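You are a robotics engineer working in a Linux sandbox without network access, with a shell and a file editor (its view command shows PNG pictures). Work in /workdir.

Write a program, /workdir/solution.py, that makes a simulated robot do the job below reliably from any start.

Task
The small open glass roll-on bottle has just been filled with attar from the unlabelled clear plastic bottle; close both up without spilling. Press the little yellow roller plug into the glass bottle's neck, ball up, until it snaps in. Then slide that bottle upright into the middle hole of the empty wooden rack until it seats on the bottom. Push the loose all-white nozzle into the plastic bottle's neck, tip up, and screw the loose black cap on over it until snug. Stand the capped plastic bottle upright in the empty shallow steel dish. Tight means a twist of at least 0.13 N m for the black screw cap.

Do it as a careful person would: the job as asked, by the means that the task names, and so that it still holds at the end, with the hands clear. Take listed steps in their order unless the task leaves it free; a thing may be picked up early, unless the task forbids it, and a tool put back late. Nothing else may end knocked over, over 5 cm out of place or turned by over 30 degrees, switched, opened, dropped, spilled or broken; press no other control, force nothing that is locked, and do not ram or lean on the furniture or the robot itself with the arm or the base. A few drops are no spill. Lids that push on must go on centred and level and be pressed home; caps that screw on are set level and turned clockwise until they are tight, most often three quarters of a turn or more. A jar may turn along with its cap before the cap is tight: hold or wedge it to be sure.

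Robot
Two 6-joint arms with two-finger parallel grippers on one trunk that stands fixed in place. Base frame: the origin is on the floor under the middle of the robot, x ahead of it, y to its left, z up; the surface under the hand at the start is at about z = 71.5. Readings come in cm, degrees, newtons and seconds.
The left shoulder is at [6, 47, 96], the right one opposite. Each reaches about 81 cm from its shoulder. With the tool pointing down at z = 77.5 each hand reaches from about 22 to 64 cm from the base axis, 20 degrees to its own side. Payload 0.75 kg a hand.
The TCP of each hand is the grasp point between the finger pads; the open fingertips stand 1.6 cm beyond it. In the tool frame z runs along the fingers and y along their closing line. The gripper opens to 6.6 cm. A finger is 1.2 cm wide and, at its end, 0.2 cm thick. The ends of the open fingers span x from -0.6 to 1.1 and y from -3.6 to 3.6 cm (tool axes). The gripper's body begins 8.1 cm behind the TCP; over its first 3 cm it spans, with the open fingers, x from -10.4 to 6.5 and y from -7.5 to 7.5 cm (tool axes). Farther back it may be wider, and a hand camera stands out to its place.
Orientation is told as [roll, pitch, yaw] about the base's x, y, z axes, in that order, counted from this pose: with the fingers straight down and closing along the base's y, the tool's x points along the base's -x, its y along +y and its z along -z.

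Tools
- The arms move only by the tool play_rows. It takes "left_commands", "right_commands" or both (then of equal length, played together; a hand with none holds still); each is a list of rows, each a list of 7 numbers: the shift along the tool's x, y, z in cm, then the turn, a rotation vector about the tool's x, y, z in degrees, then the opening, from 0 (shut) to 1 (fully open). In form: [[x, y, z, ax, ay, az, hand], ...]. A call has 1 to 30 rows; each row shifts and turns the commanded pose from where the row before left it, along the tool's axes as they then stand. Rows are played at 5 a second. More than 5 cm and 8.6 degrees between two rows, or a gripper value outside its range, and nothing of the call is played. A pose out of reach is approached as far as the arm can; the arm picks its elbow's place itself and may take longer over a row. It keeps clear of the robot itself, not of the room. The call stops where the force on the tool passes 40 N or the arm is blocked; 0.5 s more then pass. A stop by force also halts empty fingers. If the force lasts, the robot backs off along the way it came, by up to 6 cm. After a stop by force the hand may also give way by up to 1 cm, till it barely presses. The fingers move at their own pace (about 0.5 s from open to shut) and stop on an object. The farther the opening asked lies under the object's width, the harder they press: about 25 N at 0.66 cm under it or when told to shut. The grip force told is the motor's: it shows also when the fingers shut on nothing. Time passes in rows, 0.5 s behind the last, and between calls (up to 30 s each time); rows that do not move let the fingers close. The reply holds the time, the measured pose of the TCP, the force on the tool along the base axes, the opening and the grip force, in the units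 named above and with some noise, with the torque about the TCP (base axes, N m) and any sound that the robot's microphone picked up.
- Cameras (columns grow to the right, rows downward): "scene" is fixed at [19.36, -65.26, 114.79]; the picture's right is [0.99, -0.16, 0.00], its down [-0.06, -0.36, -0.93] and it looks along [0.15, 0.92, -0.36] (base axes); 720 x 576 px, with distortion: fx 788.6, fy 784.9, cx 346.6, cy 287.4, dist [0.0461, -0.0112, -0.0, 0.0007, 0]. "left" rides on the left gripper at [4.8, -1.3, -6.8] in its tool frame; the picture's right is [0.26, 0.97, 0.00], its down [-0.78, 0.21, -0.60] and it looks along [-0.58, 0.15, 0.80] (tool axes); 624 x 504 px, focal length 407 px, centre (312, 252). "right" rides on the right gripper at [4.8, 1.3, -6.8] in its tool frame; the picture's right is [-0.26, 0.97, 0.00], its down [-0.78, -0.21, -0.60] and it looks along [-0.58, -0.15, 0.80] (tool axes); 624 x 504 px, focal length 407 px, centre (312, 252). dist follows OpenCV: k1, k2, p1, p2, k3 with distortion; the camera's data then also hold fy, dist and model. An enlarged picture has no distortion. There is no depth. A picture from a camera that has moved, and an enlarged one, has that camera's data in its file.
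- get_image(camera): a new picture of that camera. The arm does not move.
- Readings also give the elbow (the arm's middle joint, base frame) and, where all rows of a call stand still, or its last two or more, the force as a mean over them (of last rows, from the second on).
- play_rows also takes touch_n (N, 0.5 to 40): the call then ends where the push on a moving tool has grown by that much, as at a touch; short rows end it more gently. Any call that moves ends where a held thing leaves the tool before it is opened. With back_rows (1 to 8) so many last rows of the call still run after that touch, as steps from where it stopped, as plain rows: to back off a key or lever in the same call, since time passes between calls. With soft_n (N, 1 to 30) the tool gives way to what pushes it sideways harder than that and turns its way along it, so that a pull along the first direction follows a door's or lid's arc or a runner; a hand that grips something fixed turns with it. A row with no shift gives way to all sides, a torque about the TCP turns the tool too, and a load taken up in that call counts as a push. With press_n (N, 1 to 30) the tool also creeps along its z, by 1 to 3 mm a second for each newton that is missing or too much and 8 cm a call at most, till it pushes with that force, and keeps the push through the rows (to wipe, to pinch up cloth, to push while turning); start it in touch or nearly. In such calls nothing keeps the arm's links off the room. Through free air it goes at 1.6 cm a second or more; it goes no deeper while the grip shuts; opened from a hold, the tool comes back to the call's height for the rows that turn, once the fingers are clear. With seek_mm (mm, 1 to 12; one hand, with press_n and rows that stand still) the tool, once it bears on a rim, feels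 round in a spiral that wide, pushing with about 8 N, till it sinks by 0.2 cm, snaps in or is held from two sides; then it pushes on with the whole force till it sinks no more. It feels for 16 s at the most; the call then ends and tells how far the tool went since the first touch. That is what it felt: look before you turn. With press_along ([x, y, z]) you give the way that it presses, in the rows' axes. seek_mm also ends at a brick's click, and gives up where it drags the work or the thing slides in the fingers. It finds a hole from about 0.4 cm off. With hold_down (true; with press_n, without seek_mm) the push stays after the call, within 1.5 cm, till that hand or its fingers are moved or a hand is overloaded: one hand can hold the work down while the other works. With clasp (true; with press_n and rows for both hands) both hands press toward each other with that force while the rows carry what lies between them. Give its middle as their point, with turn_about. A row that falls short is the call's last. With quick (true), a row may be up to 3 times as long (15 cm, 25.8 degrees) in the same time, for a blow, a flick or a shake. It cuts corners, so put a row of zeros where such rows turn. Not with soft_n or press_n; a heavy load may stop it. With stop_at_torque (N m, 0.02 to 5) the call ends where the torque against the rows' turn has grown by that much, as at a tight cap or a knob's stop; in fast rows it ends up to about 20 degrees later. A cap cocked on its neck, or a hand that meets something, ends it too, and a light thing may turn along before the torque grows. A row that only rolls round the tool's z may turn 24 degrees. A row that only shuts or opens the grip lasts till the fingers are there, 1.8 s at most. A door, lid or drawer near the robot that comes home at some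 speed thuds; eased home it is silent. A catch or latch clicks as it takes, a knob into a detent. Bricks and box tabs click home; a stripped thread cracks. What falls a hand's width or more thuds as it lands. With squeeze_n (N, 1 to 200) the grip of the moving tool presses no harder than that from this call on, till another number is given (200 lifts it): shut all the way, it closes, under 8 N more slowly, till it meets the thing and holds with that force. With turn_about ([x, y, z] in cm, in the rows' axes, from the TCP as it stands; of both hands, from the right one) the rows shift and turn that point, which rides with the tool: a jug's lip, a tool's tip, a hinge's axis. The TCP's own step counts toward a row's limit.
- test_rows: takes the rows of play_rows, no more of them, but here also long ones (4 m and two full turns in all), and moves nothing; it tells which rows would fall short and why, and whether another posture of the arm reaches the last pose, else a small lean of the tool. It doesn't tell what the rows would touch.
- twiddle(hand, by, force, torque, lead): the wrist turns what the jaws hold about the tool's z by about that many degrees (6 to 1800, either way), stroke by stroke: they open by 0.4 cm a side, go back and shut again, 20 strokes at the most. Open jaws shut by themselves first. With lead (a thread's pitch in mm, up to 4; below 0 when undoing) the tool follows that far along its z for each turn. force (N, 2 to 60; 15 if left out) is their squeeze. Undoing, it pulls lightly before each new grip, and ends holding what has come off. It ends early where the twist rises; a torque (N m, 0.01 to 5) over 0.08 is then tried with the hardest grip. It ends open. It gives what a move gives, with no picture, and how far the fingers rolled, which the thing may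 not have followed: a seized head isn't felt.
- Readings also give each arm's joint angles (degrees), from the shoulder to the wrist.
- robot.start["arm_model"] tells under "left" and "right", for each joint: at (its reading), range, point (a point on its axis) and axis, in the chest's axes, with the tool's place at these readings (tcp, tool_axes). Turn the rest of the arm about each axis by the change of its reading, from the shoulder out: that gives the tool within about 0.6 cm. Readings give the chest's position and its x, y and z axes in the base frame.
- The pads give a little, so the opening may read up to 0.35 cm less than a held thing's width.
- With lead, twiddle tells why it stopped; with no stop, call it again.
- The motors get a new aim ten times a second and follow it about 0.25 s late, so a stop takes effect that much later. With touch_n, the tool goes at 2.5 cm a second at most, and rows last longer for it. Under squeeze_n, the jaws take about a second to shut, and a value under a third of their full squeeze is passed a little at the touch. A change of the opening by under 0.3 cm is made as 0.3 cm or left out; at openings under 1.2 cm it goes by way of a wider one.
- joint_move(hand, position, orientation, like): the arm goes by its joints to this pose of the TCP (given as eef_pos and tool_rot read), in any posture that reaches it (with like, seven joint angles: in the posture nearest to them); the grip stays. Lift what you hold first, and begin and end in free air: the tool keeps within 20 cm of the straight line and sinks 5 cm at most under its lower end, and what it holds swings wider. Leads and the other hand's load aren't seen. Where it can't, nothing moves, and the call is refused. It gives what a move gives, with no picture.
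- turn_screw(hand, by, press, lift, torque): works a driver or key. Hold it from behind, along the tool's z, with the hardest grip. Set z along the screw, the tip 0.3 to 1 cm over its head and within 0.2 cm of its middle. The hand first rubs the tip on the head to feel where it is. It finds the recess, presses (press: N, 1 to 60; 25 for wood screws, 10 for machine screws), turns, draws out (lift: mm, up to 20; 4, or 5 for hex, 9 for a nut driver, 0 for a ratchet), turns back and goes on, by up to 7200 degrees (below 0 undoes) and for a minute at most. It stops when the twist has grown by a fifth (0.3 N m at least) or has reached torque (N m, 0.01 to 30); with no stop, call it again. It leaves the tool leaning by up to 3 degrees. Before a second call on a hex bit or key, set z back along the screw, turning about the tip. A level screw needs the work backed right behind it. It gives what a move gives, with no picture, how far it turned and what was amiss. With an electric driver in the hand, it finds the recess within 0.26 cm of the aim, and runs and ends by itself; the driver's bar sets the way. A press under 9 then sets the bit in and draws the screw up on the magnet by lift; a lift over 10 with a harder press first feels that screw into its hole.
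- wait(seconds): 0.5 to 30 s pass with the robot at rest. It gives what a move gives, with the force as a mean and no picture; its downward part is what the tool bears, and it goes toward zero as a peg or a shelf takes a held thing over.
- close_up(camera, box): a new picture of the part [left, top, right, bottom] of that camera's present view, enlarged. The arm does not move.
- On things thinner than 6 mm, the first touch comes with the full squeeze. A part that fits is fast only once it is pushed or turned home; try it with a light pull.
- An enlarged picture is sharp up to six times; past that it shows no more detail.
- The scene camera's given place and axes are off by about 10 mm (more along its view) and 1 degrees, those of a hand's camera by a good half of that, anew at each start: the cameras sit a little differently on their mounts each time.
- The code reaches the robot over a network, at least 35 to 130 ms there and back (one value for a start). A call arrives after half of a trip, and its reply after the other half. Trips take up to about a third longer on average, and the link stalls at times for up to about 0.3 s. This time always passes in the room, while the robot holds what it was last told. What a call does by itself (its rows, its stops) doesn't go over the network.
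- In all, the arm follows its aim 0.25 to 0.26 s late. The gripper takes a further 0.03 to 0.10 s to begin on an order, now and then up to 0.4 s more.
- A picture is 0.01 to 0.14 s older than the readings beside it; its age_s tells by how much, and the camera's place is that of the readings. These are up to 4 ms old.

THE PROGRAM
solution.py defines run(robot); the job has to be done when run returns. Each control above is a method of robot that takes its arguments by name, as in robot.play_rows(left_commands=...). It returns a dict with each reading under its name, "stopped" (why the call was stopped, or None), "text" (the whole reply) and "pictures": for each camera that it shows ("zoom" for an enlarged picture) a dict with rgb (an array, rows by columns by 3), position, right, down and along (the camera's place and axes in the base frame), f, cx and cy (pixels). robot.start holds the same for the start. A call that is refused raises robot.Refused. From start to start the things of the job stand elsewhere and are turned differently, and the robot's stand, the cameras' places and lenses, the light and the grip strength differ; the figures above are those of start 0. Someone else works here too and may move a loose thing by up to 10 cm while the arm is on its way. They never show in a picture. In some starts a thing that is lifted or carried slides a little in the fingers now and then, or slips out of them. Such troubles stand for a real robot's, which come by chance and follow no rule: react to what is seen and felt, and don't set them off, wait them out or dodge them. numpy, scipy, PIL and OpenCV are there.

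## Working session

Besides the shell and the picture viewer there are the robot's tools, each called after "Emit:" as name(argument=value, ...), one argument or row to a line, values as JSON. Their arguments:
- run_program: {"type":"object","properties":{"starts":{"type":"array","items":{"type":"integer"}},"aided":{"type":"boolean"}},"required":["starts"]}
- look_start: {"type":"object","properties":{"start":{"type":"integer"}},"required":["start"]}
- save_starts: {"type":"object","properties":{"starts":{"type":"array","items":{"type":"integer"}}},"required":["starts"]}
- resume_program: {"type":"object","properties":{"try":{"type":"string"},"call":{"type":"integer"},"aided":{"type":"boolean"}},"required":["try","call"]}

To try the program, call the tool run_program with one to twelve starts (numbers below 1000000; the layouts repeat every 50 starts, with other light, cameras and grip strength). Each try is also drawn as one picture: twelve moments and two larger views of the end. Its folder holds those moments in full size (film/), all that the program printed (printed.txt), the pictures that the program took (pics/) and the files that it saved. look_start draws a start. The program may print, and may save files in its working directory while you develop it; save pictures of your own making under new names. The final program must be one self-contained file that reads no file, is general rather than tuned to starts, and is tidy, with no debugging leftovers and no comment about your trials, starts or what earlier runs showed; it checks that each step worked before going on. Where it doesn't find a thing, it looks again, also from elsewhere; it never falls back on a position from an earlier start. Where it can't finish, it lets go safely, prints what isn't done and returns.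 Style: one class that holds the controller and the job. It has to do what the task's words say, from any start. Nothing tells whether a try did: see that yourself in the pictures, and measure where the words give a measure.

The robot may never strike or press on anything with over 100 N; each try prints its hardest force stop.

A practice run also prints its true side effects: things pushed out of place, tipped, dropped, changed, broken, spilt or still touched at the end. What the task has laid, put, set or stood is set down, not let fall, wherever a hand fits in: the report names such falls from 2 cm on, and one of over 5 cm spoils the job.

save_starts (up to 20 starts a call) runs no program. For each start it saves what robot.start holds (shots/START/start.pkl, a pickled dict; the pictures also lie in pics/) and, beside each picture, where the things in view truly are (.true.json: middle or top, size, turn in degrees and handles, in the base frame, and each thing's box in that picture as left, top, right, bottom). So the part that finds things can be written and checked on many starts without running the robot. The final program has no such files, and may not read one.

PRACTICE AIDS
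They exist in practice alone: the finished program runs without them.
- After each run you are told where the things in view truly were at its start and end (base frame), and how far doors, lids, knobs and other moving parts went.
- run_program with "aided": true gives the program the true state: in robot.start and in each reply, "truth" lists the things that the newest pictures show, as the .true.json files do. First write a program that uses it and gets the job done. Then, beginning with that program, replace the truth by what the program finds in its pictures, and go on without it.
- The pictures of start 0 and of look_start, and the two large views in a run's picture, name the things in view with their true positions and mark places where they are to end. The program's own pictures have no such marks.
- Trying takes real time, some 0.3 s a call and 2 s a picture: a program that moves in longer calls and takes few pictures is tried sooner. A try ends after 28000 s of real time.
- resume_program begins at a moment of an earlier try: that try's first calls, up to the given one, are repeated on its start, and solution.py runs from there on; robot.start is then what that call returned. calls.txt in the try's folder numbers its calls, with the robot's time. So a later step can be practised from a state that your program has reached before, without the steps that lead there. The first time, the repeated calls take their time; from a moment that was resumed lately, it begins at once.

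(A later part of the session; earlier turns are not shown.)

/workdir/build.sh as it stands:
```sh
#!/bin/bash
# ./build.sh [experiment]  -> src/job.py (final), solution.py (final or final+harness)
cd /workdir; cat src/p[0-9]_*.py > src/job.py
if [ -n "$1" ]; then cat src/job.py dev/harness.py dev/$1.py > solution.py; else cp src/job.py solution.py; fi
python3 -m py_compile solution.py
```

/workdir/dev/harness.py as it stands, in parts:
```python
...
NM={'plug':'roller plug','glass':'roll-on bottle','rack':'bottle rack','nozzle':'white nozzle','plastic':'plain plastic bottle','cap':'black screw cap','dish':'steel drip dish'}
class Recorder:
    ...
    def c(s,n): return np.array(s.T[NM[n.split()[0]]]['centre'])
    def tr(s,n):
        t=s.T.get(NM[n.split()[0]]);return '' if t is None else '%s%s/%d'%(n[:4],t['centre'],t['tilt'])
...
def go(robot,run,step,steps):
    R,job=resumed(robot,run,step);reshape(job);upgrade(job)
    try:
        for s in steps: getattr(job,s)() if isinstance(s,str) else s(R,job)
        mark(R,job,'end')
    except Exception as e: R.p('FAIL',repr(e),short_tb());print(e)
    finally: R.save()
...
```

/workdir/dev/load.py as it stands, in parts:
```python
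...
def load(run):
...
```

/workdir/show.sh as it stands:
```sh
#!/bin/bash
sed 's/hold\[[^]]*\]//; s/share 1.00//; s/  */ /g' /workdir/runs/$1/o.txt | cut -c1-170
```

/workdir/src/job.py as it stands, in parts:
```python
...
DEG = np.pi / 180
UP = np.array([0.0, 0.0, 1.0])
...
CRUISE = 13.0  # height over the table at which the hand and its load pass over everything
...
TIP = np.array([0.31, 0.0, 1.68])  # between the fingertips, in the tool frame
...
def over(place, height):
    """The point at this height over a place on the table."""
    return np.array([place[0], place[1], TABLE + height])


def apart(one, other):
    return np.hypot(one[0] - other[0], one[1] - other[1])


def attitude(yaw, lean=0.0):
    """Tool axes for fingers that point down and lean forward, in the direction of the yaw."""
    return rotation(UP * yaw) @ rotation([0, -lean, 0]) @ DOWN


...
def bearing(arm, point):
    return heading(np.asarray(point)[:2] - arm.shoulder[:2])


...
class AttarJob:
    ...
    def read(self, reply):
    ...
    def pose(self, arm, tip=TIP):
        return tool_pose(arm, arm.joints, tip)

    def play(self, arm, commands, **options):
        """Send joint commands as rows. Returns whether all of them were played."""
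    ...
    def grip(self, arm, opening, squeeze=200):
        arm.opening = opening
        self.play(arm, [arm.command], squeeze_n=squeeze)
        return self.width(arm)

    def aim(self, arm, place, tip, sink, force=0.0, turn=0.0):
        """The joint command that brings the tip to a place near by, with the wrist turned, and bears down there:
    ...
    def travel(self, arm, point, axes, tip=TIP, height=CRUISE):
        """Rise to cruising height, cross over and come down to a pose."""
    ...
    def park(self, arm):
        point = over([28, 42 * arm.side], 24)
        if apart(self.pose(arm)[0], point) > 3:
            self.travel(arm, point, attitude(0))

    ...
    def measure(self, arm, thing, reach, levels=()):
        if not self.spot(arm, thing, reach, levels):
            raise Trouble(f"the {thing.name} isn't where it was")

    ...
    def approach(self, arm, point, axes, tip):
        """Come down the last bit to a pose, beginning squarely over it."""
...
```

```bash
cd /workdir && ./show.sh 048_start254 | awk -F'[# ]' '$2>=245 && $2<=297' | cut -c1-165; echo; ./show.sh 048_start297 | awk -F'[# ]' '$2>=100 && $2<=230' | cut -c1-165
```

```text
#245 t303 /release [31.93 -1.26 81.86] w4.14 F[0.0, 0.6, -8.5] Mz-0.03
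#245 t303 pick left nozzle yaw-54/lean0
#253 t314 measure nozzle [32.76 10.24 71.5 ] moved [-0.03 -0.06 0. ] fit 0.70 nozz[33.0, 10.0, 72.6]/0
#256 t318 measure nozzle [32.74 10.18 71.5 ] moved [-0.01 -0.05 0. ] fit 0.75 nozz[33.0, 10.0, 72.6]/0
#258 t319 /settle [32.72 10.2 73.86] w2.51 F[-6.2, 9.1, 2.9] Mz-0.08
#263 t324 play settle [32.69 10.17 73.12] w2.51 F[-0.3, 1.2, -0.3] Mz-0.05
#263 t324 /settle [32.69 10.17 73.12] w2.51 F[-0.3, 1.2, -0.3] Mz-0.05
#265 t325 measure nozzle [32.77 10.18 71.5 ] moved [ 0.02 -0. 0. ] fit 0.72 nozz[33.0, 10.0, 72.6]/0
#267 t326 play settle [32.69 10.31 72.99] w2.51 F[-5.0, 6.6, -1.6] Mz-0.05
#269 t328 play settle [32.69 10.22 73.06] w2.51 F[0.2, 0.8, -1.9] Mz-0.07
#269 t328 /settle [32.69 10.22 73.06] w2.51 F[0.2, 0.8, -1.9] Mz-0.07
#271 t331 play take [32.77 10.07 72.85] w1.31 F[-5.4, 6.8, 7.2] Mz0.05
#272 t331 TEXT stopped in row 1 (left hand): the force on the tool passed its limit at 377 N (the readings are from after the stop); the commanded pose is now the me
#272 t331 !!MOVED nozzle [33. 10. 72.6] nozz[31.3, 12.2, 73.1]/11 [ 28.35 -42.05 96.68] [31.12 12.43 73.7 ]
#273 t333 /take [32.74 10.17 71.5 ] nozz[31.2, 12.3, 73.2]/12 w0.59 F[8.0, -11.6, -3.0] Mz0.01
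#273 t333 enter left plastic bottle yaw-62/lean0 0.35
#273 t333 haul left [32.89 -2.89 71.5 ] yaw-62/lean0 10.35
#279 t341 measure plastic bottle [32.83 -1.7 71.5 ] moved [ 0.86 -0.51 0. ] fit 0.53 share 0.60 plas[32.1, -1.5, 76.1]/0
#281 t343 play twist_in [32.83 -1.62 81.24] nozz[31.5, 0.8, 82.6]/5 w0.46 F[-9.8, 17.6, 0.6] Mz0.02
#282 t344 play twist_in [32.83 -1.61 81.06] nozz[31.5, 0.8, 82.4]/5 w0.46 F[-5.0, 10.3, 3.4] Mz-0.05
#283 t347 play twist_in [32.82 -1.52 80.39] nozz[31.5, 0.9, 81.7]/5 w0.46 F[-7.0, 14.3, 0.7] Mz-0.10
#284 t350 play twist_in [32.75 -1.58 79.99] nozz[31.4, 0.9, 81.4]/5 w0.46 F[-7.3, 11.6, 0.8] Mz-0.06
#285 t351 play press_in [32.58 -1.29 79.17] nozz[31.3, 1.2, 80.6]/6 w0.46 F[-1.1, -1.2, 5.2] Mz0.01
#286 t352 play press_in [32.28 -0.77 77.37] nozz[31.0, 1.7, 78.9]/7 w0.46 F[1.3, -4.4, 4.8] Mz0.02
#287 t354 play press_in [32.07 -0.35 74.82] nozz[30.8, 2.0, 76.3]/8 w0.46 F[-2.7, 4.1, 4.1] Mz0.04
#288 t355 play press_in [31.85 0.05 71.76] nozz[30.6, 2.5, 73.3]/8 w0.46 F[0.4, -2.8, 4.3] Mz0.05
#289 t356 !!SLID nozzle -0.24 [32.09 -0.45 71.2 ] nozz[30.7, 2.2, 72.8]/23 w0.47 F[-2.2, -0.1, 37.6] Mz0.02
#289 t356 play press_in [32.09 -0.45 71.2 ] nozz[30.7, 2.2, 72.8]/23 w0.47 F[-2.2, -0.1, 37.6] Mz0.02
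#290 t357 TEXT stopped in row 2 (left hand): the force on the tool passed its limit at 52 N (the readings are from after the stop); the commanded pose is now the mea
#290 t357 play press_in [32.13 -0.48 71.27] nozz[30.7, 2.2, 72.8]/22 w0.47 F[-1.1, 4.0, 1.5] Mz-0.04
#290 t357 regrip left plastic bottle 0.00 [8.17]
#291 t358 play let_go [32.26 -0.56 71.53] nozz[30.9, 2.1, 73.0]/21 w0.47 F[0.6, -0.5, -4.8] Mz0.05
#293 t360 play roll [30.86 2.06 73.56] w2.47 F[4.5, -8.3, -4.8] Mz-0.08
#295 t361 measure nozzle [32.29 -0.71 79.67] moved [0. 0. 0.] fit 0.00 share 0.00 nozz[30.5, 2.8, 72.6]/0
#295 t361 TROUBLE fit_nozzle the nozzle isn't where it was measure:905 < regrip:1252 < press_in:1235 < fit_nozzle:1315
#295 t361 clear_hands
#296 t364 survey

#100 t132 play lower [28.98 9.12 72.12] glas[28.3, 9.1, 75.4]/1 w1.73 F[1.7, -2.3, 6.1] Mz0.02
#101 t132 play lower [28.98 9.11 71.77] glas[28.3, 9.1, 75.1]/1 w1.73 F[2.0, -4.3, 5.6] Mz-0.01
#102 t133 play lower [29.03 9.1 71.51] glas[28.3, 9.1, 74.8]/1 w1.73 F[2.4, -2.0, 8.6] Mz0.07
#103 t134 play let_go [29. 9.08 71.5 ] glas[28.3, 9.1, 74.8]/1 w1.73 F[0.7, -1.3, -2.4] Mz-0.04
#105 t137 /release [28.85 9.31 79.45] w3.72 F[-1.7, 1.7, -9.8] Mz-0.01
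#105 t137 pick left plug yaw-48/lean0
#111 t143 measure plug [38.69 10.94 71.5 ] moved [ 0. -0.01 0. ] fit 0.69 plug[38.0, 11.0, 72.3]/0
#114 t146 measure plug [38.68 10.94 71.5 ] moved [-0.02 -0.01 0. ] fit 0.86 plug[38.0, 11.0, 72.3]/0
#115 t147 /settle [38.63 11.02 73.38] w2.82 F[-8.6, 11.0, 5.6] Mz-0.06
#120 t151 play settle [38.66 10.99 72.52] w2.82 F[0.7, 0.2, -0.9] Mz0.01
#120 t151 /settle [38.66 10.99 72.52] w2.82 F[0.7, 0.2, -0.9] Mz0.01
#122 t152 measure plug [38.64 10.96 71.5 ] moved [-0.04 0.02 0. ] fit 0.86 plug[38.0, 11.0, 72.3]/0
#123 t153 play settle [38.69 10.97 72.55] w2.82 F[5.0, -4.5, -2.7] Mz-0.05
#123 t153 /settle [38.69 10.97 72.55] w2.82 F[5.0, -4.5, -2.7] Mz-0.05
#125 t155 /take [38.65 10.97 71.5 ] plug[38.0, 11.0, 72.3]/0 w0.87 F[-1.9, 3.2, -0.2] Mz-0.01
#125 t155 enter left glass bottle yaw-59/lean0 0.35
#125 t155 haul left [29.86 7.88 71.5 ] yaw-59/lean0 7.80
#131 t162 measure glass bottle [28.95 9.11 71.5 ] moved [-0.14 -0.03 0. ] fit 0.64 glas[28.4, 9.1, 74.8]/0
#133 t164 play twist_in [28.87 9.12 78.66] plug[28.2, 9.1, 79.5]/0 w0.87 F[-5.3, 10.3, 1.6] Mz0.00
#134 t165 play twist_in [28.86 9.17 78.46] plug[28.2, 9.2, 79.3]/0 w0.87 F[-3.5, 6.0, 3.2] Mz0.01
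#135 t168 play twist_in [28.76 9.15 78.01] plug[28.1, 9.2, 78.9]/1 w0.87 F[-4.0, 4.0, 8.4] Mz-0.05
#136 t172 play twist_in [28.66 9.21 78.01] plug[28.0, 9.2, 78.9]/1 w0.87 F[-2.3, 3.6, 7.9] Mz-0.04
#137 t174 play twist_in [28.82 8.93 77.98] plug[28.1, 8.9, 78.9]/1 w0.87 F[2.7, -4.6, 10.9] Mz0.00
#138 t178 play twist_in [28.91 9.18 77.97] plug[28.2, 9.2, 78.9]/1 w0.87 F[-0.4, -0.3, 10.5] Mz-0.05
#139 t181 play twist_in [28.73 9.12 77.97] plug[28.0, 9.1, 78.9]/1 w0.87 F[-0.2, 0.7, 9.3] Mz0.05
#140 t184 play twist_in [28.97 8.99 77.94] plug[28.3, 9.0, 78.9]/1 w0.87 F[6.4, -11.1, 12.0] Mz0.02
#141 t187 play twist_in [28.87 9.18 77.92] plug[28.2, 9.2, 78.9]/1 w0.87 F[1.7, -3.6, 8.1] Mz-0.09
#142 t190 play twist_in [28.71 9.03 77.89] plug[28.0, 9.0, 78.9]/1 w0.87 F[4.6, -5.0, 10.8] Mz0.02
#143 t193 play twist_in [28.96 9.09 77.88] plug[28.3, 9.1, 78.9]/0 w0.87 F[1.0, -2.8, 10.2] Mz0.01
#143 t193 regrip left glass bottle 0.00 [5.85 6.60]
#144 t194 play let_go [28.92 9.09 77.87] plug[28.2, 9.1, 78.9]/1 w0.87 F[4.9, -9.4, -1.1] Mz-0.06
#146 t196 play roll [28.9 9.07 78.98] w2.86 F[-3.8, 6.7, -1.1] Mz-0.01
#148 t198 measure plug [28.32 9.56 77.35] moved [-0.57 0.45 0. ] fit 0.20 plug[39.7, 7.4, 69.9]/180
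#148 t198 TROUBLE plug_glass the plug isn't where it was measure:905 < regrip:1252 < enter:1196 < press_in:1223 < plug_glass:1295
#148 t198 clear_hands
#149 t199 survey
#227 t300 rack [ 0.09 -0.02 0. ] [5, 5, 0, 0, 5, 3, 5, 3, 0, 5, 5, 5, 4, 5, 3, 1, 5, 0] rack[48.0, 11.0, 73.0]/0
#227 t300 stock dish [ 0.72 -0.07] plug [ 8.24 14.99] nozz [ 0.73 -0.05] cap [ 0.71 -0.05] plas [ 0.66 -0.12] glas [ 0.67 -0.06]
#227 t300 pose plug [51.68 27.42 71.5 ] tilt 100 head 90 plug[43.3, 11.8, 69.9]/180
#227 t300 pose nozzle [33.73 14.95 71.5 ] tilt 0 head 0 nozz[33.0, 15.0, 72.6]/0
#227 t300 pose cap [ 33.71 -11.05 71.5 ] tilt 0 head 0 cap[33.0, -11.0, 72.8]/0
#227 t300 plug_glass
#227 t300 stand_up plug
#227 t300 make_room plug
#227 t300 make_room plug
#227 t300 make_room plug
#227 t300 make_room plug
#227 t300 make_room plug
#227 t300 make_room plug
#227 t300 make_room plug
#227 t300 TROUBLE plug_glass the plug can't be stood up stand_up:1167 < ready:1285 < plug_glass:1293
#227 t300 clear_hands
#227 t300 survey
#228 t328 !!MOVED plug [43.3 11.8 69.9] plug[44.3, 13.0, 69.9]/180 [ 28.22 -41.97 96.52] [28.18 41.88 96.01]
```

```bash
cd /workdir && cat > dev/t24.py <<'EOF'
import pickle,sys,numpy as np
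run,a,b,arm=sys.argv[1],int(sys.argv[2]),int(sys.argv[3]),sys.argv[4];names=sys.argv[5:]
D=pickle.load(open('/workdir/runs/%s/log.pkl'%run,'rb'))
for i in range(a,b):
    n,kw,r=D['log'][i]
    if r and arm+'_eef_pos' in r:
        T=[t for k in names for t in r.get('truth',[]) if k in t['name']]
        rows=kw.get(arm+'_commands')
        print(i+1,n[:4],len(rows or []),'op%.2f'%(rows[-1][6]*6.6) if rows else '',r[arm+'_eef_pos'],r[arm+'_wrist_force'],r[arm+'_grip_width'],r[arm+'_gripper_force'],*['%s%s/%s'%(t['name'][:4],t['centre'],t['tilt']) for t in T])
EOF
python3 dev/t24.py 048_start297 130 149 left plug roll-on; python3 dev/t24.py 048_start254 266 276 left nozzle; python3 - <<'EOF'
import pickle
D=pickle.load(open('/workdir/runs/048_start254/log.pkl','rb'))
print(D['log'][271][1]);print(D['log'][271][2]['text'][:900])
EOF
```

```text
132 play 2 op0.00 [28.98, 9.26, 81.71] [10.6, -16.4, -5.3] 0.87 32.1 roll[28.4, 9.1, 80.0]/1 roll[28.4, 9.1, 74.8]/0
133 play 2 op0.00 [28.79, 9.3, 81.25] [-5.3, 10.3, 1.6] 0.87 32.1 roll[28.2, 9.1, 79.5]/0 roll[28.4, 9.1, 74.8]/0
134 play 2 op0.00 [28.78, 9.34, 81.05] [-3.5, 6.0, 3.2] 0.87 31.4 roll[28.2, 9.2, 79.3]/0 roll[28.4, 9.1, 74.8]/0
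135 play 12 op0.00 [28.68, 9.32, 80.6] [-4.0, 4.0, 8.4] 0.87 32.4 roll[28.1, 9.2, 78.9]/1 roll[28.4, 9.1, 74.8]/0
136 play 12 op0.00 [28.58, 9.36, 80.6] [-2.3, 3.6, 7.9] 0.87 32.0 roll[28.0, 9.2, 78.9]/1 roll[28.4, 9.1, 74.8]/0
137 play 12 op0.00 [28.71, 9.1, 80.57] [2.7, -4.6, 10.9] 0.87 32.3 roll[28.1, 8.9, 78.9]/1 roll[28.4, 9.0, 74.8]/1
138 play 12 op0.00 [28.78, 9.31, 80.57] [-0.4, -0.3, 10.5] 0.87 31.9 roll[28.2, 9.2, 78.9]/1 roll[28.4, 9.1, 74.8]/0
139 play 12 op0.00 [28.62, 9.26, 80.56] [-0.2, 0.7, 9.3] 0.87 32.0 roll[28.0, 9.1, 78.9]/1 roll[28.4, 9.1, 74.8]/0
140 play 12 op0.00 [28.83, 9.14, 80.53] [6.4, -11.1, 12.0] 0.87 32.3 roll[28.3, 9.0, 78.9]/1 roll[28.4, 9.0, 74.8]/1
141 play 12 op0.00 [28.74, 9.31, 80.52] [1.7, -3.6, 8.1] 0.87 31.5 roll[28.2, 9.2, 78.9]/1 roll[28.4, 9.1, 74.8]/0
142 play 12 op0.00 [28.59, 9.18, 80.48] [4.6, -5.0, 10.8] 0.87 32.4 roll[28.0, 9.0, 78.9]/1 roll[28.4, 9.1, 74.8]/0
143 play 12 op0.00 [28.8, 9.23, 80.47] [1.0, -2.8, 10.2] 0.87 31.8 roll[28.3, 9.1, 78.9]/0 roll[28.4, 9.1, 74.8]/0
144 play 2 op0.00 [28.77, 9.23, 80.46] [4.9, -9.4, -1.1] 0.87 32.5 roll[28.2, 9.1, 78.9]/1 roll[28.4, 9.1, 74.8]/0
145 play 1 op2.86 [28.74, 9.24, 80.49] [-5.5, 7.3, -0.4] 2.86 0.0 roll[38.9, 7.5, 72.3]/145 roll[28.4, 9.1, 74.8]/0
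146 play 2 op2.86 [28.75, 9.23, 80.5] [-3.8, 6.7, -1.1] 2.86 0.1 roll[39.7, 7.4, 69.9]/180 roll[28.4, 9.1, 74.8]/0
147 wait 0  [28.76, 9.21, 80.51] [-4.0, 5.9, 0.1] 2.86 0.2 roll[39.7, 7.4, 69.9]/180 roll[28.4, 9.1, 74.8]/0
149 play 5 op2.86 [28.44, 9.43, 85.92] [-1.3, 2.2, -10.3] 2.86 0.0 roll[39.8, 7.5, 69.9]/180 roll[28.4, 9.1, 74.8]/0
267 play 1 op2.52 [32.7, 8.88, 74.73] [-5.0, 6.6, -1.6] 2.51 0.0 whit[33.0, 10.0, 72.6]/0
268 play 1 op2.52 [32.69, 8.82, 74.79] [-3.3, 5.3, -1.1] 2.51 0.0 whit[33.0, 10.0, 72.6]/0
269 play 1 op2.52 [32.71, 8.8, 74.8] [0.2, 0.8, -1.9] 2.51 0.1 whit[33.0, 10.0, 72.6]/0
270 play 1 op1.30 [32.68, 8.76, 74.8] [1.1, -0.5, -2.2] 1.31 0.1 whit[33.0, 10.0, 72.6]/0
271 play 3 op1.30 [32.77, 8.65, 74.6] [-5.4, 6.8, 7.2] 1.31 0.1 whit[33.0, 10.0, 72.6]/0
272 play 1 op0.00 [31.29, 10.91, 75.28] [8.6, -12.4, -3.5] 0.59 0.9 whit[31.3, 12.2, 73.1]/11
273 wait 0  [31.22, 11.01, 75.35] [8.0, -11.6, -3.0] 0.59 2.0 whit[31.2, 12.3, 73.2]/12
274 play 1 op0.00 [31.58, 10.58, 78.43] [2.1, -3.1, -9.2] 0.46 33.5 whit[31.6, 11.8, 76.3]/10
275 play 5 op0.00 [31.31, 5.46, 77.26] [-6.4, 13.3, 4.6] 0.46 33.0 whit[31.5, 6.7, 75.1]/8
276 play 7 op0.00 [31.46, 5.25, 85.72] [0.4, 0.1, -8.1] 0.46 32.8 whit[31.6, 6.5, 83.5]/7
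{'left_commands': [[0.0, 0.0, 0.0, 0.0, 0.0, 0.0, 0.0]], 'squeeze_n': 200}
time: 331.4
left_eef_pos: [31.29, 10.91, 75.28]
left_tool_rot: [0.3, 3.9, -53.2]
left_wrist_force: [8.6, -12.4, -3.5]
left_mean force: [-6.64, 11.23, 11.25]
left_moment: [-0.25, -0.09, 0.01]
left_grip_width: 0.59
left_gripper_force: 0.9
left_joint angles: [55.1, 38.9, 0.0, 94.0, -0.3, 51.1, 2.0]
left_elbow: [19.39, 27.8, 115.59]
right_eef_pos: [28.25, -42.48, 98.17]
right_tool_rot: [-0.1, -1.6, -3.4]
right_wrist_force: [2.2, 0.1, 0.6]
right_mean force: [4.87, 0.69, -0.82]
right_moment: [0.11, 0.05, 0.0]
right_grip_width: 4.14
right_gripper_force: 0.0
right_joint angles: [11.9, -24.1, 0.0, 129.0, -0.5, 73.7, 15.4]
right_elbow: [-0.69, -48.39, 125.81]
left joints allow a turn about the tool's z of: [170.0, -170.0]
chest position: [0.01, -0.01, 96.01]
chest axes: [[1.0, 0.0, 0.0], [0.0, 1.0, 0.0], [0.0, 0.0, 1.0]]
stops so far: 1, the hardest at 377 N
stopped in row 1 (left hand): the force
```

```bash
cd /workdir
cat > dev/x_e.py <<'EOF'
def cycles(variant,n):
  def f(R,job):
    P=job.nozzle;out=open('e.txt','a');arm=job.left;rng=np.random.default_rng(3);job.park(job.right)
    if not hasattr(R,'off'): R.off=P.foot[:2]-R.c('nozzle')[:2]
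    res=[]
    for k in range(n):
      P.foot=over(R.c('nozzle')[:2]+R.off,0)
      if R.T[NM['nozzle']]['tilt']>20: print('fell',R.tr('nozzle'),file=out,flush=True);break
      if k%10==0 or apart(job.pose(arm)[0],P.foot)>.6:
        A=attitude(bearing(arm,P.foot)+rng.uniform(-30,30)*DEG);job.grip(arm,2.5)
        job.travel(arm,over(P.foot,3.4),A,height=3.4 if apart(job.pose(arm)[0],P.foot)<4 else CRUISE);job.measure(arm,P,.6);R.off=P.foot[:2]-R.c('nozzle')[:2];job.approach(arm,P.foot+UP*P.grip,A,TIP)
      job.grip(arm,1.3)
      job.play(arm,[job.aim(arm,P.foot+UP*P.rim+np.r_[rng.normal(0,.07,2),0],TIP,0.2)]*3);f0=job.reply['left_wrist_force'][2]
      if variant in 'BC': job.play(arm,[arm.joints+arm.lag]*2)
      f1=job.reply['left_wrist_force'][2];p0=job.pose(arm)[0]
      if variant=='C': job.grip(arm,0,6)
      job.grip(arm,0.0);st=job.reply['stopped'];f2=job.reply['left_wrist_force'][2];d=job.pose(arm)[0]-p0
      res.append((f0,f1,f2,p0[2],d[2]))
      if st or np.linalg.norm(d)>.3: print(variant,k,'EVENT',st,d,R.tr('nozzle'),file=out,flush=True)
      arm.opening=1.3;job.play(arm,[job.aim(arm,P.foot+UP*1.6,TIP,-.1)+np.eye(6)[1]*0]*2)
    print(variant,len(res),np.mean(res,0),np.std(res,0),file=out,flush=True)
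  return f
def run(robot): go(robot,'039_start200','plug_glass',[cycles('A',100),cycles('B',30),cycles('C',30)])
EOF
./build.sh x_e
```

```text
(no output)
```

Emit:
resume_program(
  try="039_start200",
  call=78,
  aided=true,
)

```text
start 200: the program ran to its end; ended at 99 s after 0 calls; force stops 0; side effects: none; picture: runs/049_start200/film.png
truly, at the start (base frame, cm): roller plug middle [43.0, 11.0, 72.3], turned -90.0 degrees; roll-on bottle middle [44.4, 16.1, 74.8], turned 35.0 degrees; third rack hole top [53.0, 11.0, 72.3], turned -90.0 degrees; plain plastic bottle middle [30.7, 6.2, 76.1], turned 74.0 degrees; steel drip dish middle [49.5, -6.0, 72.4], turned -90.0 degrees; white nozzle middle [38.0, 15.0, 72.6], turned -90.0 degrees; felt pen middle [56.4, 26.1, 71.9], turned 8.0 degrees; bottle rack middle [53.0, 11.0, 73.0], turned -90.0 degrees; syringe plunger middle [63.4, 25.4, 72.4], slid to -0.0 (shut 0.0, open 5.8); syringe middle [63.5, 27.2, 72.4], turned -96.0 degrees; black screw cap middle [38.0, -11.0, 72.8], turned -90.0 degrees; gold cap middle [55.0, 50.2, 73.0], turned -90.0 degrees; gold cap middle [57.5, 51.0, 73.0], turned -90.0 degrees; gold cap middle [56.0, 53.1, 73.0], turned -90.0 degrees; gold cap middle [60.0, 50.2, 73.0], turned -90.0 degrees; steel cap dish middle [57.5, 51.0, 72.3], turned -90.0 degrees
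truly, at the end (base frame, cm): roller plug middle [43.0, 11.0, 72.3], turned -90.0 degrees; roll-on bottle middle [44.4, 16.1, 74.8], turned 35.0 degrees; third rack hole top [53.0, 11.0, 72.3], turned -90.0 degrees; plain plastic bottle middle [30.7, 6.2, 76.1], turned 74.0 degrees; steel drip dish middle [49.5, -6.0, 72.4], turned -90.0 degrees; white nozzle middle [38.0, 15.0, 72.6], turned -90.0 degrees; bottle rack middle [53.0, 11.0, 73.0], turned -90.0 degrees; tester card middle [36.0, -50.0, 71.5], turned -90.0 degrees; felt pen middle [56.4, 26.1, 71.9], turned 8.0 degrees; black screw cap middle [38.0, -11.0, 72.8], turned -90.0 degrees; syringe plunger middle [63.4, 25.4, 72.4], slid to -0.0 (shut 0.0, open 5.8); syringe middle [63.5, 27.2, 72.4], turned -96.0 degrees; kitchen scale tare button middle [54.9, -61.0, 73.4], slid to -0.0 (shut 0.0, open 0.2); small glass beaker middle [59.0, -28.0, 74.4], turned -90.0 degrees; sponge middle [61.0, -39.5, 72.8]; gold cap middle [55.0, 50.2, 73.0], turned -90.0 degrees
truly, parts that move: syringe plunger slides from 0 (shut) to 58 (open) mm: -0 at the start, -0 to -0 on the way, -0 at the end; kitchen scale tare button slides from 0 (shut) to 2 (open) mm: -0 at the start, -0 to -0 on the way, -0 at the end
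unsupported operand type(s) for +: 'float' and 'function'
```

```bash
cd /workdir && sed -i "s/if not hasattr(R,'off')/if 'off' not in vars(R)/" dev/x_e.py && ./build.sh x_e
```

```text
(no output)
```

Emit:
resume_program(
  try="039_start200",
  call=78,
  aided=true,
)

```text
start 200: the program ran to its end; ended at 445 s after 356 calls; force stops 1, the hardest at 325 N; side effects: none; picture: runs/050_start200/film.png
truly, at the start (base frame, cm): roller plug middle [43.0, 11.0, 72.3], turned -90.0 degrees; roll-on bottle middle [44.4, 16.1, 74.8], turned 35.0 degrees; third rack hole top [53.0, 11.0, 72.3], turned -90.0 degrees; plain plastic bottle middle [30.7, 6.2, 76.1], turned 74.0 degrees; steel drip dish middle [49.5, -6.0, 72.4], turned -90.0 degrees; white nozzle middle [38.0, 15.0, 72.6], turned -90.0 degrees; felt pen middle [56.4, 26.1, 71.9], turned 8.0 degrees; bottle rack middle [53.0, 11.0, 73.0], turned -90.0 degrees; syringe plunger middle [63.4, 25.4, 72.4], slid to -0.0 (shut 0.0, open 5.8); syringe middle [63.5, 27.2, 72.4], turned -96.0 degrees; black screw cap middle [38.0, -11.0, 72.8], turned -90.0 degrees; gold cap middle [55.0, 50.2, 73.0], turned -90.0 degrees; gold cap middle [57.5, 51.0, 73.0], turned -90.0 degrees; gold cap middle [56.0, 53.1, 73.0], turned -90.0 degrees; gold cap middle [60.0, 50.2, 73.0], turned -90.0 degrees; steel cap dish middle [57.5, 51.0, 72.3], turned -90.0 degrees
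truly, at the end (base frame, cm): roller plug middle [43.0, 11.0, 72.3], turned -90.0 degrees; roll-on bottle middle [44.4, 16.1, 74.8], turned 35.0 degrees; third rack hole top [53.0, 11.0, 72.3], turned -90.0 degrees; plain plastic bottle middle [30.7, 6.2, 76.1], turned 74.0 degrees; steel drip dish middle [49.5, -6.0, 72.4], turned -90.0 degrees; bottle rack middle [53.0, 11.0, 73.0], turned -90.0 degrees; white nozzle middle [48.4, 22.3, 72.5], turned -56.0 degrees; black screw cap middle [38.0, -11.0, 72.8], turned -90.0 degrees; felt pen middle [56.4, 26.1, 71.9], turned 8.0 degrees; syringe plunger middle [63.4, 25.4, 72.4], slid to -0.0 (shut 0.0, open 5.8); tester card middle [36.0, -50.0, 71.5], turned -90.0 degrees; tester card middle [58.0, -14.0, 71.5], turned -95.0 degrees; syringe middle [63.5, 27.2, 72.4], turned -96.0 degrees; kitchen scale tare button middle [54.9, -61.0, 73.4], slid to -0.0 (shut 0.0, open 0.2); small glass beaker middle [59.0, -28.0, 74.4], turned -90.0 degrees; sponge middle [61.0, -39.5, 72.8]
truly, parts that move: syringe plunger slides from 0 (shut) to 58 (open) mm: -0 at the start, -0 to -0 on the way, -0 at the end; kitchen scale tare button slides from 0 (shut) to 2 (open) mm: -0 at the start, -0 to -0 on the way, -0 at the end
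  return _methods._mean(a, axis=axis, dtype=dtype,
  ret = ret.dtype.type(ret / rcount)
  ret = _var(a, axis=axis, dtype=dtype, out=out, ddof=ddof,
  arrmean = um.true_divide(arrmean, div, out=arrmean,
  ret = ret.dtype.type(ret / rcount)
```

```bash
cd /workdir && cat runs/050_start200/e.txt; grep -n 'force on the tool' runs/050_start200/o.txt | cut -c1-120; N=$(grep 'force on the tool' runs/050_start200/o.txt | head -1 | sed 's/^#\([0-9]*\).*/\1/'); python3 dev/t24.py 050_start200 $((N-14)) $((N+8)) left nozzle; tail -4 runs/050_start200/o.txt | cut -c1-150
```

```text
A 9 EVENT None [ 0.28 -0.11  0.04] nozz[39.4, 12.4, 72.7]/6
A 64 EVENT stopped in row 1 (left hand): the force on the tool passed its limit at 325 N (the readings are from after the stop); the commanded pose is now the measured one [-0.03  0.98  1.26] nozz[42.4, 24.7, 72.5]/81
fell nozz[48.3, 22.4, 72.5]/81
A 65 [ 8.47  8.47  8.05 72.84  0.03] [1.23 1.23 2.32 0.02 0.15]
fell nozz[48.3, 22.4, 72.5]/81
B 0 nan nan
fell nozz[48.3, 22.4, 72.5]/81
C 0 nan nan
164:#433 t444    TEXT stopped in row 1 (left hand): the force on the tool passed its limit at 325 N (the readings are fr
420 play 3 op1.30 [40.66, 9.1, 74.61] [-4.7, 4.2, 7.9] 1.34 0.1 whit[40.4, 9.0, 72.6]/0
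421 play 1 op0.00 [40.68, 9.07, 74.63] [-9.6, 10.4, 6.7] 0.55 31.7 whit[40.5, 9.0, 72.6]/0
422 play 2 op1.30 [40.57, 9.14, 74.64] [-5.8, 5.7, 1.7] 1.34 0.1 whit[40.4, 9.1, 72.6]/0
423 play 1 op1.30 [40.55, 9.16, 74.65] [-11.2, 11.2, 2.2] 1.34 0.0 whit[40.4, 9.1, 72.6]/0
424 play 3 op1.30 [40.61, 9.11, 74.64] [-10.4, 10.8, 6.9] 1.34 0.1 whit[40.5, 9.1, 72.6]/0
425 play 1 op0.00 [40.64, 9.15, 74.63] [-10.8, 10.3, 6.6] 0.53 31.8 whit[40.4, 9.0, 72.6]/1
426 play 2 op1.30 [40.53, 9.25, 74.62] [-7.6, 7.6, 3.9] 1.33 0.1 whit[40.4, 9.1, 72.6]/0
427 play 1 op1.30 [40.54, 9.25, 74.62] [-4.6, 4.0, 1.9] 1.33 0.0 whit[40.4, 9.1, 72.6]/0
428 play 3 op1.30 [40.7, 9.15, 74.6] [-12.4, 11.3, 6.5] 1.34 0.1 whit[40.5, 9.1, 72.6]/0
429 play 1 op0.00 [40.74, 9.18, 74.61] [0.3, -2.1, 7.8] 0.53 31.9 whit[40.5, 9.1, 72.6]/1
430 play 2 op1.30 [40.56, 9.32, 74.63] [-5.9, 6.3, 0.9] 1.33 0.0 whit[40.4, 9.1, 72.6]/0
431 play 1 op1.30 [40.56, 9.31, 74.63] [-5.5, 6.3, 1.6] 1.33 0.1 whit[40.4, 9.1, 72.6]/0
432 play 3 op1.30 [40.64, 9.26, 74.63] [-0.1, 1.1, 6.8] 1.34 0.4 whit[40.4, 9.1, 72.6]/0
433 play 1 op0.00 [40.62, 10.17, 75.89] [8.4, -10.0, -7.9] 0.6 0.1 whit[42.4, 24.7, 72.5]/81
434 play 2 op1.30 [40.82, 9.16, 76.0] [2.2, -3.0, -2.4] 1.3 0.1 whit[48.3, 22.4, 72.5]/81
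#433 t444    TEXT stopped in row 1 (left hand): the force on the tool passed its limit at 325 N (the readings are from after the stop); the commanded 
#433 t444 !!MOVED nozzle [40.4  9.1 72.6] nozz[42.4, 24.7, 72.5]/81 [ 28.82 -42.22  96.55] [40.95 10.07 74.12]
#434 t445 !!MOVED nozzle [42.4 24.7 72.5] nozz[48.3, 22.4, 72.5]/81 [ 28.82 -42.22  96.55] [41.14  8.98 74.22]
#434 t445     play f [41.14  8.98 74.22]  w1.30 F[2.2, -3.0, -2.4] Mz-0.03Traceback (most recent call last):
  File "/workdir/dev/t24.py", line 5, in <module>
    n,kw,r=D['log'][i]
           ~~~~~~~~^^^
IndexError: list index out of range
```

```bash
cd /workdir && python3 - <<'EOF'
s=open('dev/x_e.py').read()
s=s.replace("      job.grip(arm,1.3)\n","      if arm.opening!=1.3: job.grip(arm,1.3)\n").replace("[cycles('A',100),cycles('B',30),cycles('C',30)]","[cycles('B',300)]").replace("k%10==0","k%30==0")
s=s.replace("if variant in 'BC': job.play(arm,[arm.joints+arm.lag]*2)","if variant in 'BC': job.play(arm,[arm.joints+arm.lag]*2)")
open('dev/x_e.py','w').write(s)
EOF
./build.sh x_e
```

```text
(no output)
```

Emit:
resume_program(
  try="039_start200",
  call=78,
  aided=true,
)

```text
start 200: the program ran to its end; ended at 686 s after 575 calls; force stops 0; side effects: none; picture: runs/051_start200/film.png
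truly, at the start (base frame, cm): roller plug middle [43.0, 11.0, 72.3], turned -90.0 degrees; roll-on bottle middle [44.4, 16.1, 74.8], turned 35.0 degrees; third rack hole top [53.0, 11.0, 72.3], turned -90.0 degrees; plain plastic bottle middle [30.7, 6.2, 76.1], turned 74.0 degrees; steel drip dish middle [49.5, -6.0, 72.4], turned -90.0 degrees; white nozzle middle [38.0, 15.0, 72.6], turned -90.0 degrees; felt pen middle [56.4, 26.1, 71.9], turned 8.0 degrees; bottle rack middle [53.0, 11.0, 73.0], turned -90.0 degrees; syringe plunger middle [63.4, 25.4, 72.4], slid to -0.0 (shut 0.0, open 5.8); syringe middle [63.5, 27.2, 72.4], turned -96.0 degrees; black screw cap middle [38.0, -11.0, 72.8], turned -90.0 degrees; gold cap middle [55.0, 50.2, 73.0], turned -90.0 degrees; gold cap middle [57.5, 51.0, 73.0], turned -90.0 degrees; gold cap middle [56.0, 53.1, 73.0], turned -90.0 degrees; gold cap middle [60.0, 50.2, 73.0], turned -90.0 degrees; steel cap dish middle [57.5, 51.0, 72.3], turned -90.0 degrees
truly, at the end (base frame, cm): roller plug middle [43.8, 11.7, 72.3], turned -90.0 degrees; third rack hole top [53.4, 11.1, 72.3], turned -89.0 degrees; plain plastic bottle middle [30.7, 6.2, 76.1], turned 74.0 degrees; steel drip dish middle [49.5, -6.0, 72.4], turned -90.0 degrees; white nozzle middle [49.3, 5.9, 72.6], turned -59.0 degrees; bottle rack middle [53.4, 11.1, 73.0], turned -89.0 degrees; black screw cap middle [38.0, -11.0, 72.8], turned -90.0 degrees; felt pen middle [56.4, 26.1, 71.9], turned 8.0 degrees; tester card middle [58.0, -14.0, 71.5], turned -95.0 degrees; syringe plunger middle [63.4, 25.4, 72.4], slid to -0.0 (shut 0.0, open 5.8); syringe middle [63.5, 27.2, 72.4], turned -96.0 degrees; tester card middle [36.0, -50.0, 71.5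], turned -90.0 degrees; small glass beaker middle [59.0, -28.0, 74.4], turned -90.0 degrees; small steel funnel middle [69.0, -23.5, 73.5], turned -90.0 degrees; kitchen scale tare button middle [54.9, -61.0, 73.4], slid to -0.0 (shut 0.0, open 0.2); sponge middle [61.0, -39.5, 72.8]
truly, parts that move: syringe plunger slides from 0 (shut) to 58 (open) mm: -0 at the start, -0 to -0 on the way, -0 at the end; kitchen scale tare button slides from 0 (shut) to 2 (open) mm: -0 at the start, -0 to -0 on the way, -0 at the end
the left hand can't reach [50.0, 6.0, 75.0]
```

```bash
cd /workdir; cat runs/051_start200/e.txt | cut -c1-200
```

```text
(no output)
```

```bash
cd /workdir; cat runs/051_start200/e.txt | cut -c1-200; grep -c 'play f' runs/051_start200/o.txt; grep 'play f' runs/051_start200/o.txt | sed -n '1,9p;200,206p' | cut -c1-120; cat dev/x_e.py | sed -n 12,22p
```

```text
360
#97 t117     play f [38.42 14.97 72.81]  w1.30 F[-5.4, 4.8, 8.6] Mz0.03
#98 t118     play f [38.43 14.97 72.82]  w1.30 F[-2.5, 2.1, 0.3] Mz-0.02
#100 t120     play f [38.43 15.03 72.83]  w1.33 F[-9.6, 8.9, 3.3] Mz0.02
#101 t121     play f [38.46 14.81 72.81]  w1.33 F[-8.7, 6.9, 9.6] Mz-0.06
#102 t122     play f [38.47 14.81 72.81]  w1.33 F[1.6, -2.4, -2.2] Mz0.01
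#104 t124     play f [38.31 14.91 72.83]  w1.34 F[-7.4, 5.2, 2.4] Mz-0.05
#105 t125     play f [38.32 14.8  72.84]  w1.33 F[-5.2, 5.4, 10.6] Mz-0.11
#106 t126     play f [38.36 14.74 72.84]  w1.33 F[1.5, -2.9, -0.9] Mz-0.03
#108 t128     play f [38.37 14.75 72.84]  w1.34 F[7.5, -6.9, 3.0] Mz0.03
#422 t446     play f [45.93  7.99 72.92]  w1.30 F[16.2, -15.3, -4.1] Mz-0.04
#424 t448     play f [45.92  7.99 72.93]  w1.32 F[3.9, -4.1, -0.7] Mz-0.03
#425 t449     play f [45.9   7.96 72.88]  w1.32 F[-9.5, 9.3, 3.5] Mz-0.05
#426 t450     play f [45.98  7.92 72.89]  w1.32 F[-11.6, 11.5, -1.8] Mz0.00
#428 t452     play f [45.84  8.08 72.97]  w1.32 F[-11.5, 12.1, 0.7] Mz0.01
#429 t453     play f [45.86  8.14 72.87]  w1.32 F[-15.3, 14.5, 5.1] Mz0.03
#430 t454     play f [45.9   8.09 72.91]  w1.32 F[-10.6, 11.3, -1.4] Mz-0.01
      if arm.opening!=1.3: job.grip(arm,1.3)
      job.play(arm,[job.aim(arm,P.foot+UP*P.rim+np.r_[rng.normal(0,.07,2),0],TIP,0.2)]*3);f0=job.reply['left_wrist_force'][2]
      if variant in 'BC': job.play(arm,[arm.joints+arm.lag]*2)
      f1=job.reply['left_wrist_force'][2];p0=job.pose(arm)[0]
      if variant=='C': job.grip(arm,0,6)
      job.grip(arm,0.0);st=job.reply['stopped'];f2=job.reply['left_wrist_force'][2];d=job.pose(arm)[0]-p0
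      res.append((f0,f1,f2,p0[2],d[2]))
      if st or np.linalg.norm(d)>.3: print(variant,k,'EVENT',st,d,R.tr('nozzle'),file=out,flush=True)
      arm.opening=1.3;job.play(arm,[job.aim(arm,P.foot+UP*1.6,TIP,-.1)+np.eye(6)[1]*0]*2)
    print(variant,len(res),np.mean(res,0),np.std(res,0),file=out,flush=True)
  return f
```

```bash
cd /workdir && ./show.sh 048_start259 | awk -F'[# ]' '$2>=128 && $2<=190' | grep -v 'play settle' | cut -c1-150; for r in runs/048_* runs/041_*; do grep -B3 'snap' $r/o.txt | grep -A1 -E 'snap' | grep 'play press_in' | sed 's/hold\[[^]]*\]//; s/  */ /g' | cut -d' ' -f5-20 | cut -c1-90; done
```

```text
#129 t174 /settle [43.21 5.92 72.51] w2.90 F[1.3, -0.5, -1.6] Mz-0.00
#131 t175 measure plug [43.23 5.9 71.5 ] moved [-0.01 -0.05 0. ] fit 0.86 plug[43.0, 6.0, 72.3]/0
#133 t177 /settle [43.35 5.93 72.54] w2.90 F[-8.6, 9.6, 0.4] Mz0.07
#135 t180 /take [43.35 5.76 71.5 ] plug[43.0, 5.9, 72.3]/1 w0.87 F[-3.4, 3.9, 0.0] Mz0.02
#135 t180 enter left glass bottle yaw-36/lean0 0.35
#135 t180 haul left [29.11 -4.18 71.5 ] yaw-36/lean0 7.80
#138 t186 !!SLID plug -0.22 [28.99 -4.23 81.96] plug[28.7, -4.1, 82.6]/0 w0.82 F[-11.3, 29.5, -0.7] Mz0.03
#141 t188 measure glass bottle [28.05 -3.22 71.5 ] moved [0.13 0.08 0. ] fit 0.69 glas[27.9, -3.1, 74.8]/0
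#143 t191 play twist_in [28.09 -3.26 78.81] plug[27.8, -3.2, 79.5]/0 w0.82 F[-2.5, 5.7, 3.8] Mz0.02
#144 t192 play twist_in [28.12 -3.29 78.47] plug[27.8, -3.2, 79.1]/0 w0.82 F[-2.8, 7.1, 4.3] Mz-0.00
#145 t195 play twist_in [28.02 -3.09 77.59] plug[27.8, -3.0, 78.2]/1 w0.82 F[-5.5, 10.1, 2.7] Mz-0.04
#146 t196 play press_in [28.11 -3.19 77.54] plug[27.8, -3.1, 78.2]/1 w0.82 F[1.2, -3.1, 13.0] Mz0.04
#147 t197 TEXT None heard: snap
#147 t197 play press_in [28.12 -3.2 77.45] plug[27.8, -3.1, 78.1]/1 w0.82 F[0.2, 3.1, 17.6] Mz0.02
#148 t198 play let_go [28.18 -3.2 77.43] plug[27.9, -3.1, 78.1]/1 w0.82 F[3.9, -9.0, 1.4] Mz0.01
#150 t200 /release [28.17 -2.98 80.25] w2.83 F[-1.9, 2.5, -8.0] Mz0.03
#150 t200 rack_glass
#156 t207 rack [0. 0. 0.] [5] rack[53.0, 6.0, 73.0]/0
#156 t207 pick left glass bottle yaw-36/lean20
#161 t213 measure glass bottle [28.01 -3.17 71.5 ] moved [-0.04 0.05 0. ] fit 0.83 glas[27.8, -3.1, 74.8]/0
#164 t216 measure glass bottle [28.03 -3.19 71.5 ] moved [ 0.02 -0.02 0. ] fit 0.82 glas[27.8, -3.1, 74.8]/0
#166 t218 /settle [27.99 -3.24 76.29] w3.70 F[0.6, 0.7, 1.8] Mz0.00
#177 t228 /settle [27.95 -3.18 75.49] w3.70 F[-1.4, 3.1, -1.5] Mz-0.03
#179 t230 /take [28. -3.23 71.5 ] glas[27.8, -3.2, 74.8]/1 w1.68 F[-1.5, 4.0, 0.6] Mz-0.05
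#179 t230 haul left [53.17 5.93 71.5 ] yaw-41/lean20 4.30
#183 t240 play twist_in [53.21 5.95 75.27] glas[53.1, 6.0, 78.6]/1 w1.68 F[-8.5, 7.4, 1.7] Mz-0.01
#184 t241 play twist_in [53.11 6.05 74.9 ] glas[53.0, 6.0, 78.2]/1 w1.68 F[-8.1, 7.1, 3.2] Mz0.03
#185 t244 play twist_in [52.97 6.2 73.9 ] glas[52.8, 6.2, 77.2]/1 w1.68 F[3.7, -3.3, 2.3] Mz-0.05
#186 t247 play twist_in [53.08 6.23 73.28] glas[52.9, 6.2, 76.6]/1 w1.68 F[1.3, -1.5, 3.3] Mz-0.01
#186 t247 set_down left [53.17 5.93 72.3 ] yaw-41/lean20
#187 t248 play lower [53.19 6.11 73.01] glas[53.0, 6.1, 76.3]/1 w1.68 F[3.5, -2.0, 4.6] Mz0.00
#188 t249 play lower [53.18 6.09 72.73] glas[53.0, 6.1, 76.0]/1 w1.68 F[2.9, -2.1, 4.3] Mz0.03
#189 t250 play lower [53.22 6.09 72.51] glas[53.0, 6.1, 75.8]/1 w1.68 F[1.7, -2.2, 4.5] Mz0.03
#190 t251 play lower [53.22 6.07 72.35] glas[53.0, 6.1, 75.6]/1 w1.68 F[4.3, -2.4, 3.8] Mz0.02
```

```bash
cd /workdir && for r in runs/048_* runs/041_*; do grep -A1 'snap' $r/o.txt | grep 'play press_in' | sed 's/hold\[[^]]*\]//; s/  */ /g' | awk '{print $7,$8,$9,$10,$11,$15}' | tr '\n' ' '; echo; done; ./show.sh 048_start259 | grep -A32 'enter right plastic' | grep -v 'play settle' | cut -c1-150
```

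```text
77.23] plug[35.7, 1.3, 78.1]/1 w0.88 Mz0.01 79.63] nozz[30.0, 0.6, 80.7]/0 w0.53 Mz0.01 
77.2 ] plug[28.7, -2.5, 78.1]/0 18.3] 79.59] nozz[27.9, -3.4, 80.7]/0 w0.53 Mz0.05 
77.45] plug[27.8, -3.1, 78.1]/1 w0.82 Mz0.02 79.57] nozz[32.6, 0.0, 80.7]/1 w0.53 Mz0.04 
77.26] plug[27.5, 13.4, 78.1]/1 w0.87 Mz0.10 79.6 ] nozz[29.1, -2.0, 80.7]/0 19.9] 
77.2 ] plug[27.2, 12.1, 78.1]/1 22.8] 79.61] nozz[32.5, 0.0, 80.7]/0 w0.54 Mz0.02 
77.28] plug[34.6, 1.2, 78.1]/1 w0.88 Mz-0.04 79.71] nozz[28.8, -2.1, 80.7]/1 w0.52 Mz-0.05 
77.25] plug[33.4, -0.1, 78.1]/0 w0.87 Mz0.03 79.59] nozz[28.5, -2.0, 80.7]/0 w0.53 Mz0.04 


77.2 ] plug[28.1, 13.0, 78.1]/3 21.8] 

77.21] plug[40.4, 4.9, 78.1]/2 w0.87 Mz0.02 79.63] nozz[29.7, -2.2, 80.7]/0 w0.53 Mz0.04 
77.35] plug[30.4, -1.3, 78.1]/3 w0.85 Mz-0.02 79.62] nozz[30.5, -1.5, 80.7]/1 w0.55 Mz0.01 
77.31] plug[27.4, 12.3, 78.1]/2 w0.88 Mz0.12 79.57] nozz[32.6, 0.2, 80.7]/0 w0.54 Mz0.05 
77.16] plug[33.9, 0.4, 78.1]/0 w0.90 Mz0.03 79.69] nozz[33.1, 0.2, 80.7]/1 w0.51 Mz-0.06 
77.32] plug[28.9, 1.4, 78.1]/1 w0.87 Mz0.07 79.61] nozz[30.0, -1.7, 80.7]/0 w0.52 Mz0.04 
#336 t438 enter right plastic bottle yaw-165/lean0 0.60
#336 t438 haul right [30.79 -0.65 71.5 ] yaw-165/lean0 11.42
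#343 t450 measure plastic bottle [32.63 0.02 71.5 ] moved [-0.37 0.08 0. ] fit 0.58 plas[32.4, 0.1, 76.1]/0
#345 t452 play twist_in [32.56 -0.04 81.54] cap[32.4, 0.2, 82.9]/1 w2.48 F[-5.7, -10.6, 3.1] Mz0.01
#346 t453 play twist_in [32.63 0.1 81.36] cap[32.5, 0.3, 82.8]/1 w2.48 F[-3.1, -4.4, 4.3] Mz-0.01
#347 t456 play twist_in [32.65 -0.06 80.51] cap[32.5, 0.2, 81.9]/1 w2.48 F[0.8, 0.2, 4.3] Mz-0.02
#348 t459 play twist_in [32.58 -0.15 79.93] cap[32.4, 0.1, 81.3]/2 w2.48 F[-12.0, -19.7, 0.4] Mz-0.04
#349 t462 play roll [32.4 -0.11 79.77] cap[32.4, 0.2, 81.2]/1 w2.48 F[-4.3, -5.5, 9.9] Mz0.04
#350 t464 play roll [32.28 0.17 79.69] cap[32.3, 0.4, 81.1]/1 w2.48 F[6.0, 13.3, 15.9] Mz0.03
#351 t467 play roll [32.37 0.38 79.65] cap[32.3, 0.5, 81.1]/1 w2.48 F[-10.7, -18.4, 9.3] Mz0.00
#352 t470 play roll [32.47 0.28 79.59] cap[32.3, 0.4, 81.0]/1 w2.48 F[-5.0, -6.7, 7.2] Mz0.04
#352 t470 regrip right plastic bottle 4.89 [8.10]
#353 t471 play let_go [32.46 0.24 79.77] cap[32.3, 0.4, 81.2]/1 w2.48 F[-3.8, -4.2, -1.7] Mz-0.03
#355 t476 play roll [32.16 0. 80.88] w4.49 F[3.1, 6.0, -0.2] Mz-0.02
#357 t478 measure cap [32.36 0.08 79.6 ] moved [-0.1 -0.17 0. ] fit 0.80 cap[32.3, 0.2, 81.0]/0
#358 t482 play roll [32.74 0.2 80.8 ] w4.49 F[5.6, 9.1, -0.3] Mz-0.04
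#362 t486 /settle [32.7 0.17 80.71] w4.49 F[-1.4, -1.0, -3.5] Mz-0.02
#364 t488 /take [32.34 0.12 79.6 ] cap[32.3, 0.4, 81.1]/1 w2.50 F[7.0, 11.4, 0.4] Mz0.00
#365 t491 play roll [32.46 0.26 79.47] cap[32.5, 0.4, 81.0]/1 w2.50 F[2.0, 5.0, 13.2] Mz0.06
#366 t494 play roll [32.68 0.21 79.41] cap[32.6, 0.2, 80.9]/1 w2.50 F[2.4, 5.3, 13.3] Mz0.01
#367 t496 play roll [33.1 -0.4 79.4] cap[32.9, -0.3, 80.9]/1 w2.50 F[-6.7, -15.9, 10.4] Mz0.18
#368 t499 play roll [32.47 -0.01 79.37] cap[32.3, 0.2, 80.9]/1 w2.50 F[-4.8, -9.9, 7.8] Mz0.12
#369 t500 play let_go [32.5 0.01 79.38] cap[32.4, 0.2, 80.9]/1 w2.50 F[-0.4, -1.2, -0.1] Mz0.00
#371 t502 /release [32.4 0.35 83.2 ] w4.41 F[-0.3, 0.4, -8.9] Mz-0.04
#371 t502 tighten_cap
#371 t502 pick right plastic bottle yaw135/lean0 [-0.02 0. 1.68]
#378 t514 measure plastic bottle [32.37 0.14 71.5 ] moved [-0.14 0.12 0. ] fit 0.76 plas[32.2, 0.2, 76.1]/0
#381 t516 measure plastic bottle [32.37 0.14 71.5 ] moved [-0. -0.01 0. ] fit 0.78 plas[32.2, 0.2, 76.1]/0
#382 t518 /settle [32.6 -0.02 81.39] w4.41 F[1.3, 3.6, 5.1] Mz-0.03
#393 t528 /settle [32.57 -0.09 80.6 ] w4.41 F[4.8, 7.7, -0.1] Mz0.01
#395 t529 measure plastic bottle [32.38 0.13 71.5 ] moved [ 0.01 -0.01 0. ] fit 0.79 plas[32.2, 0.2, 76.1]/0
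```

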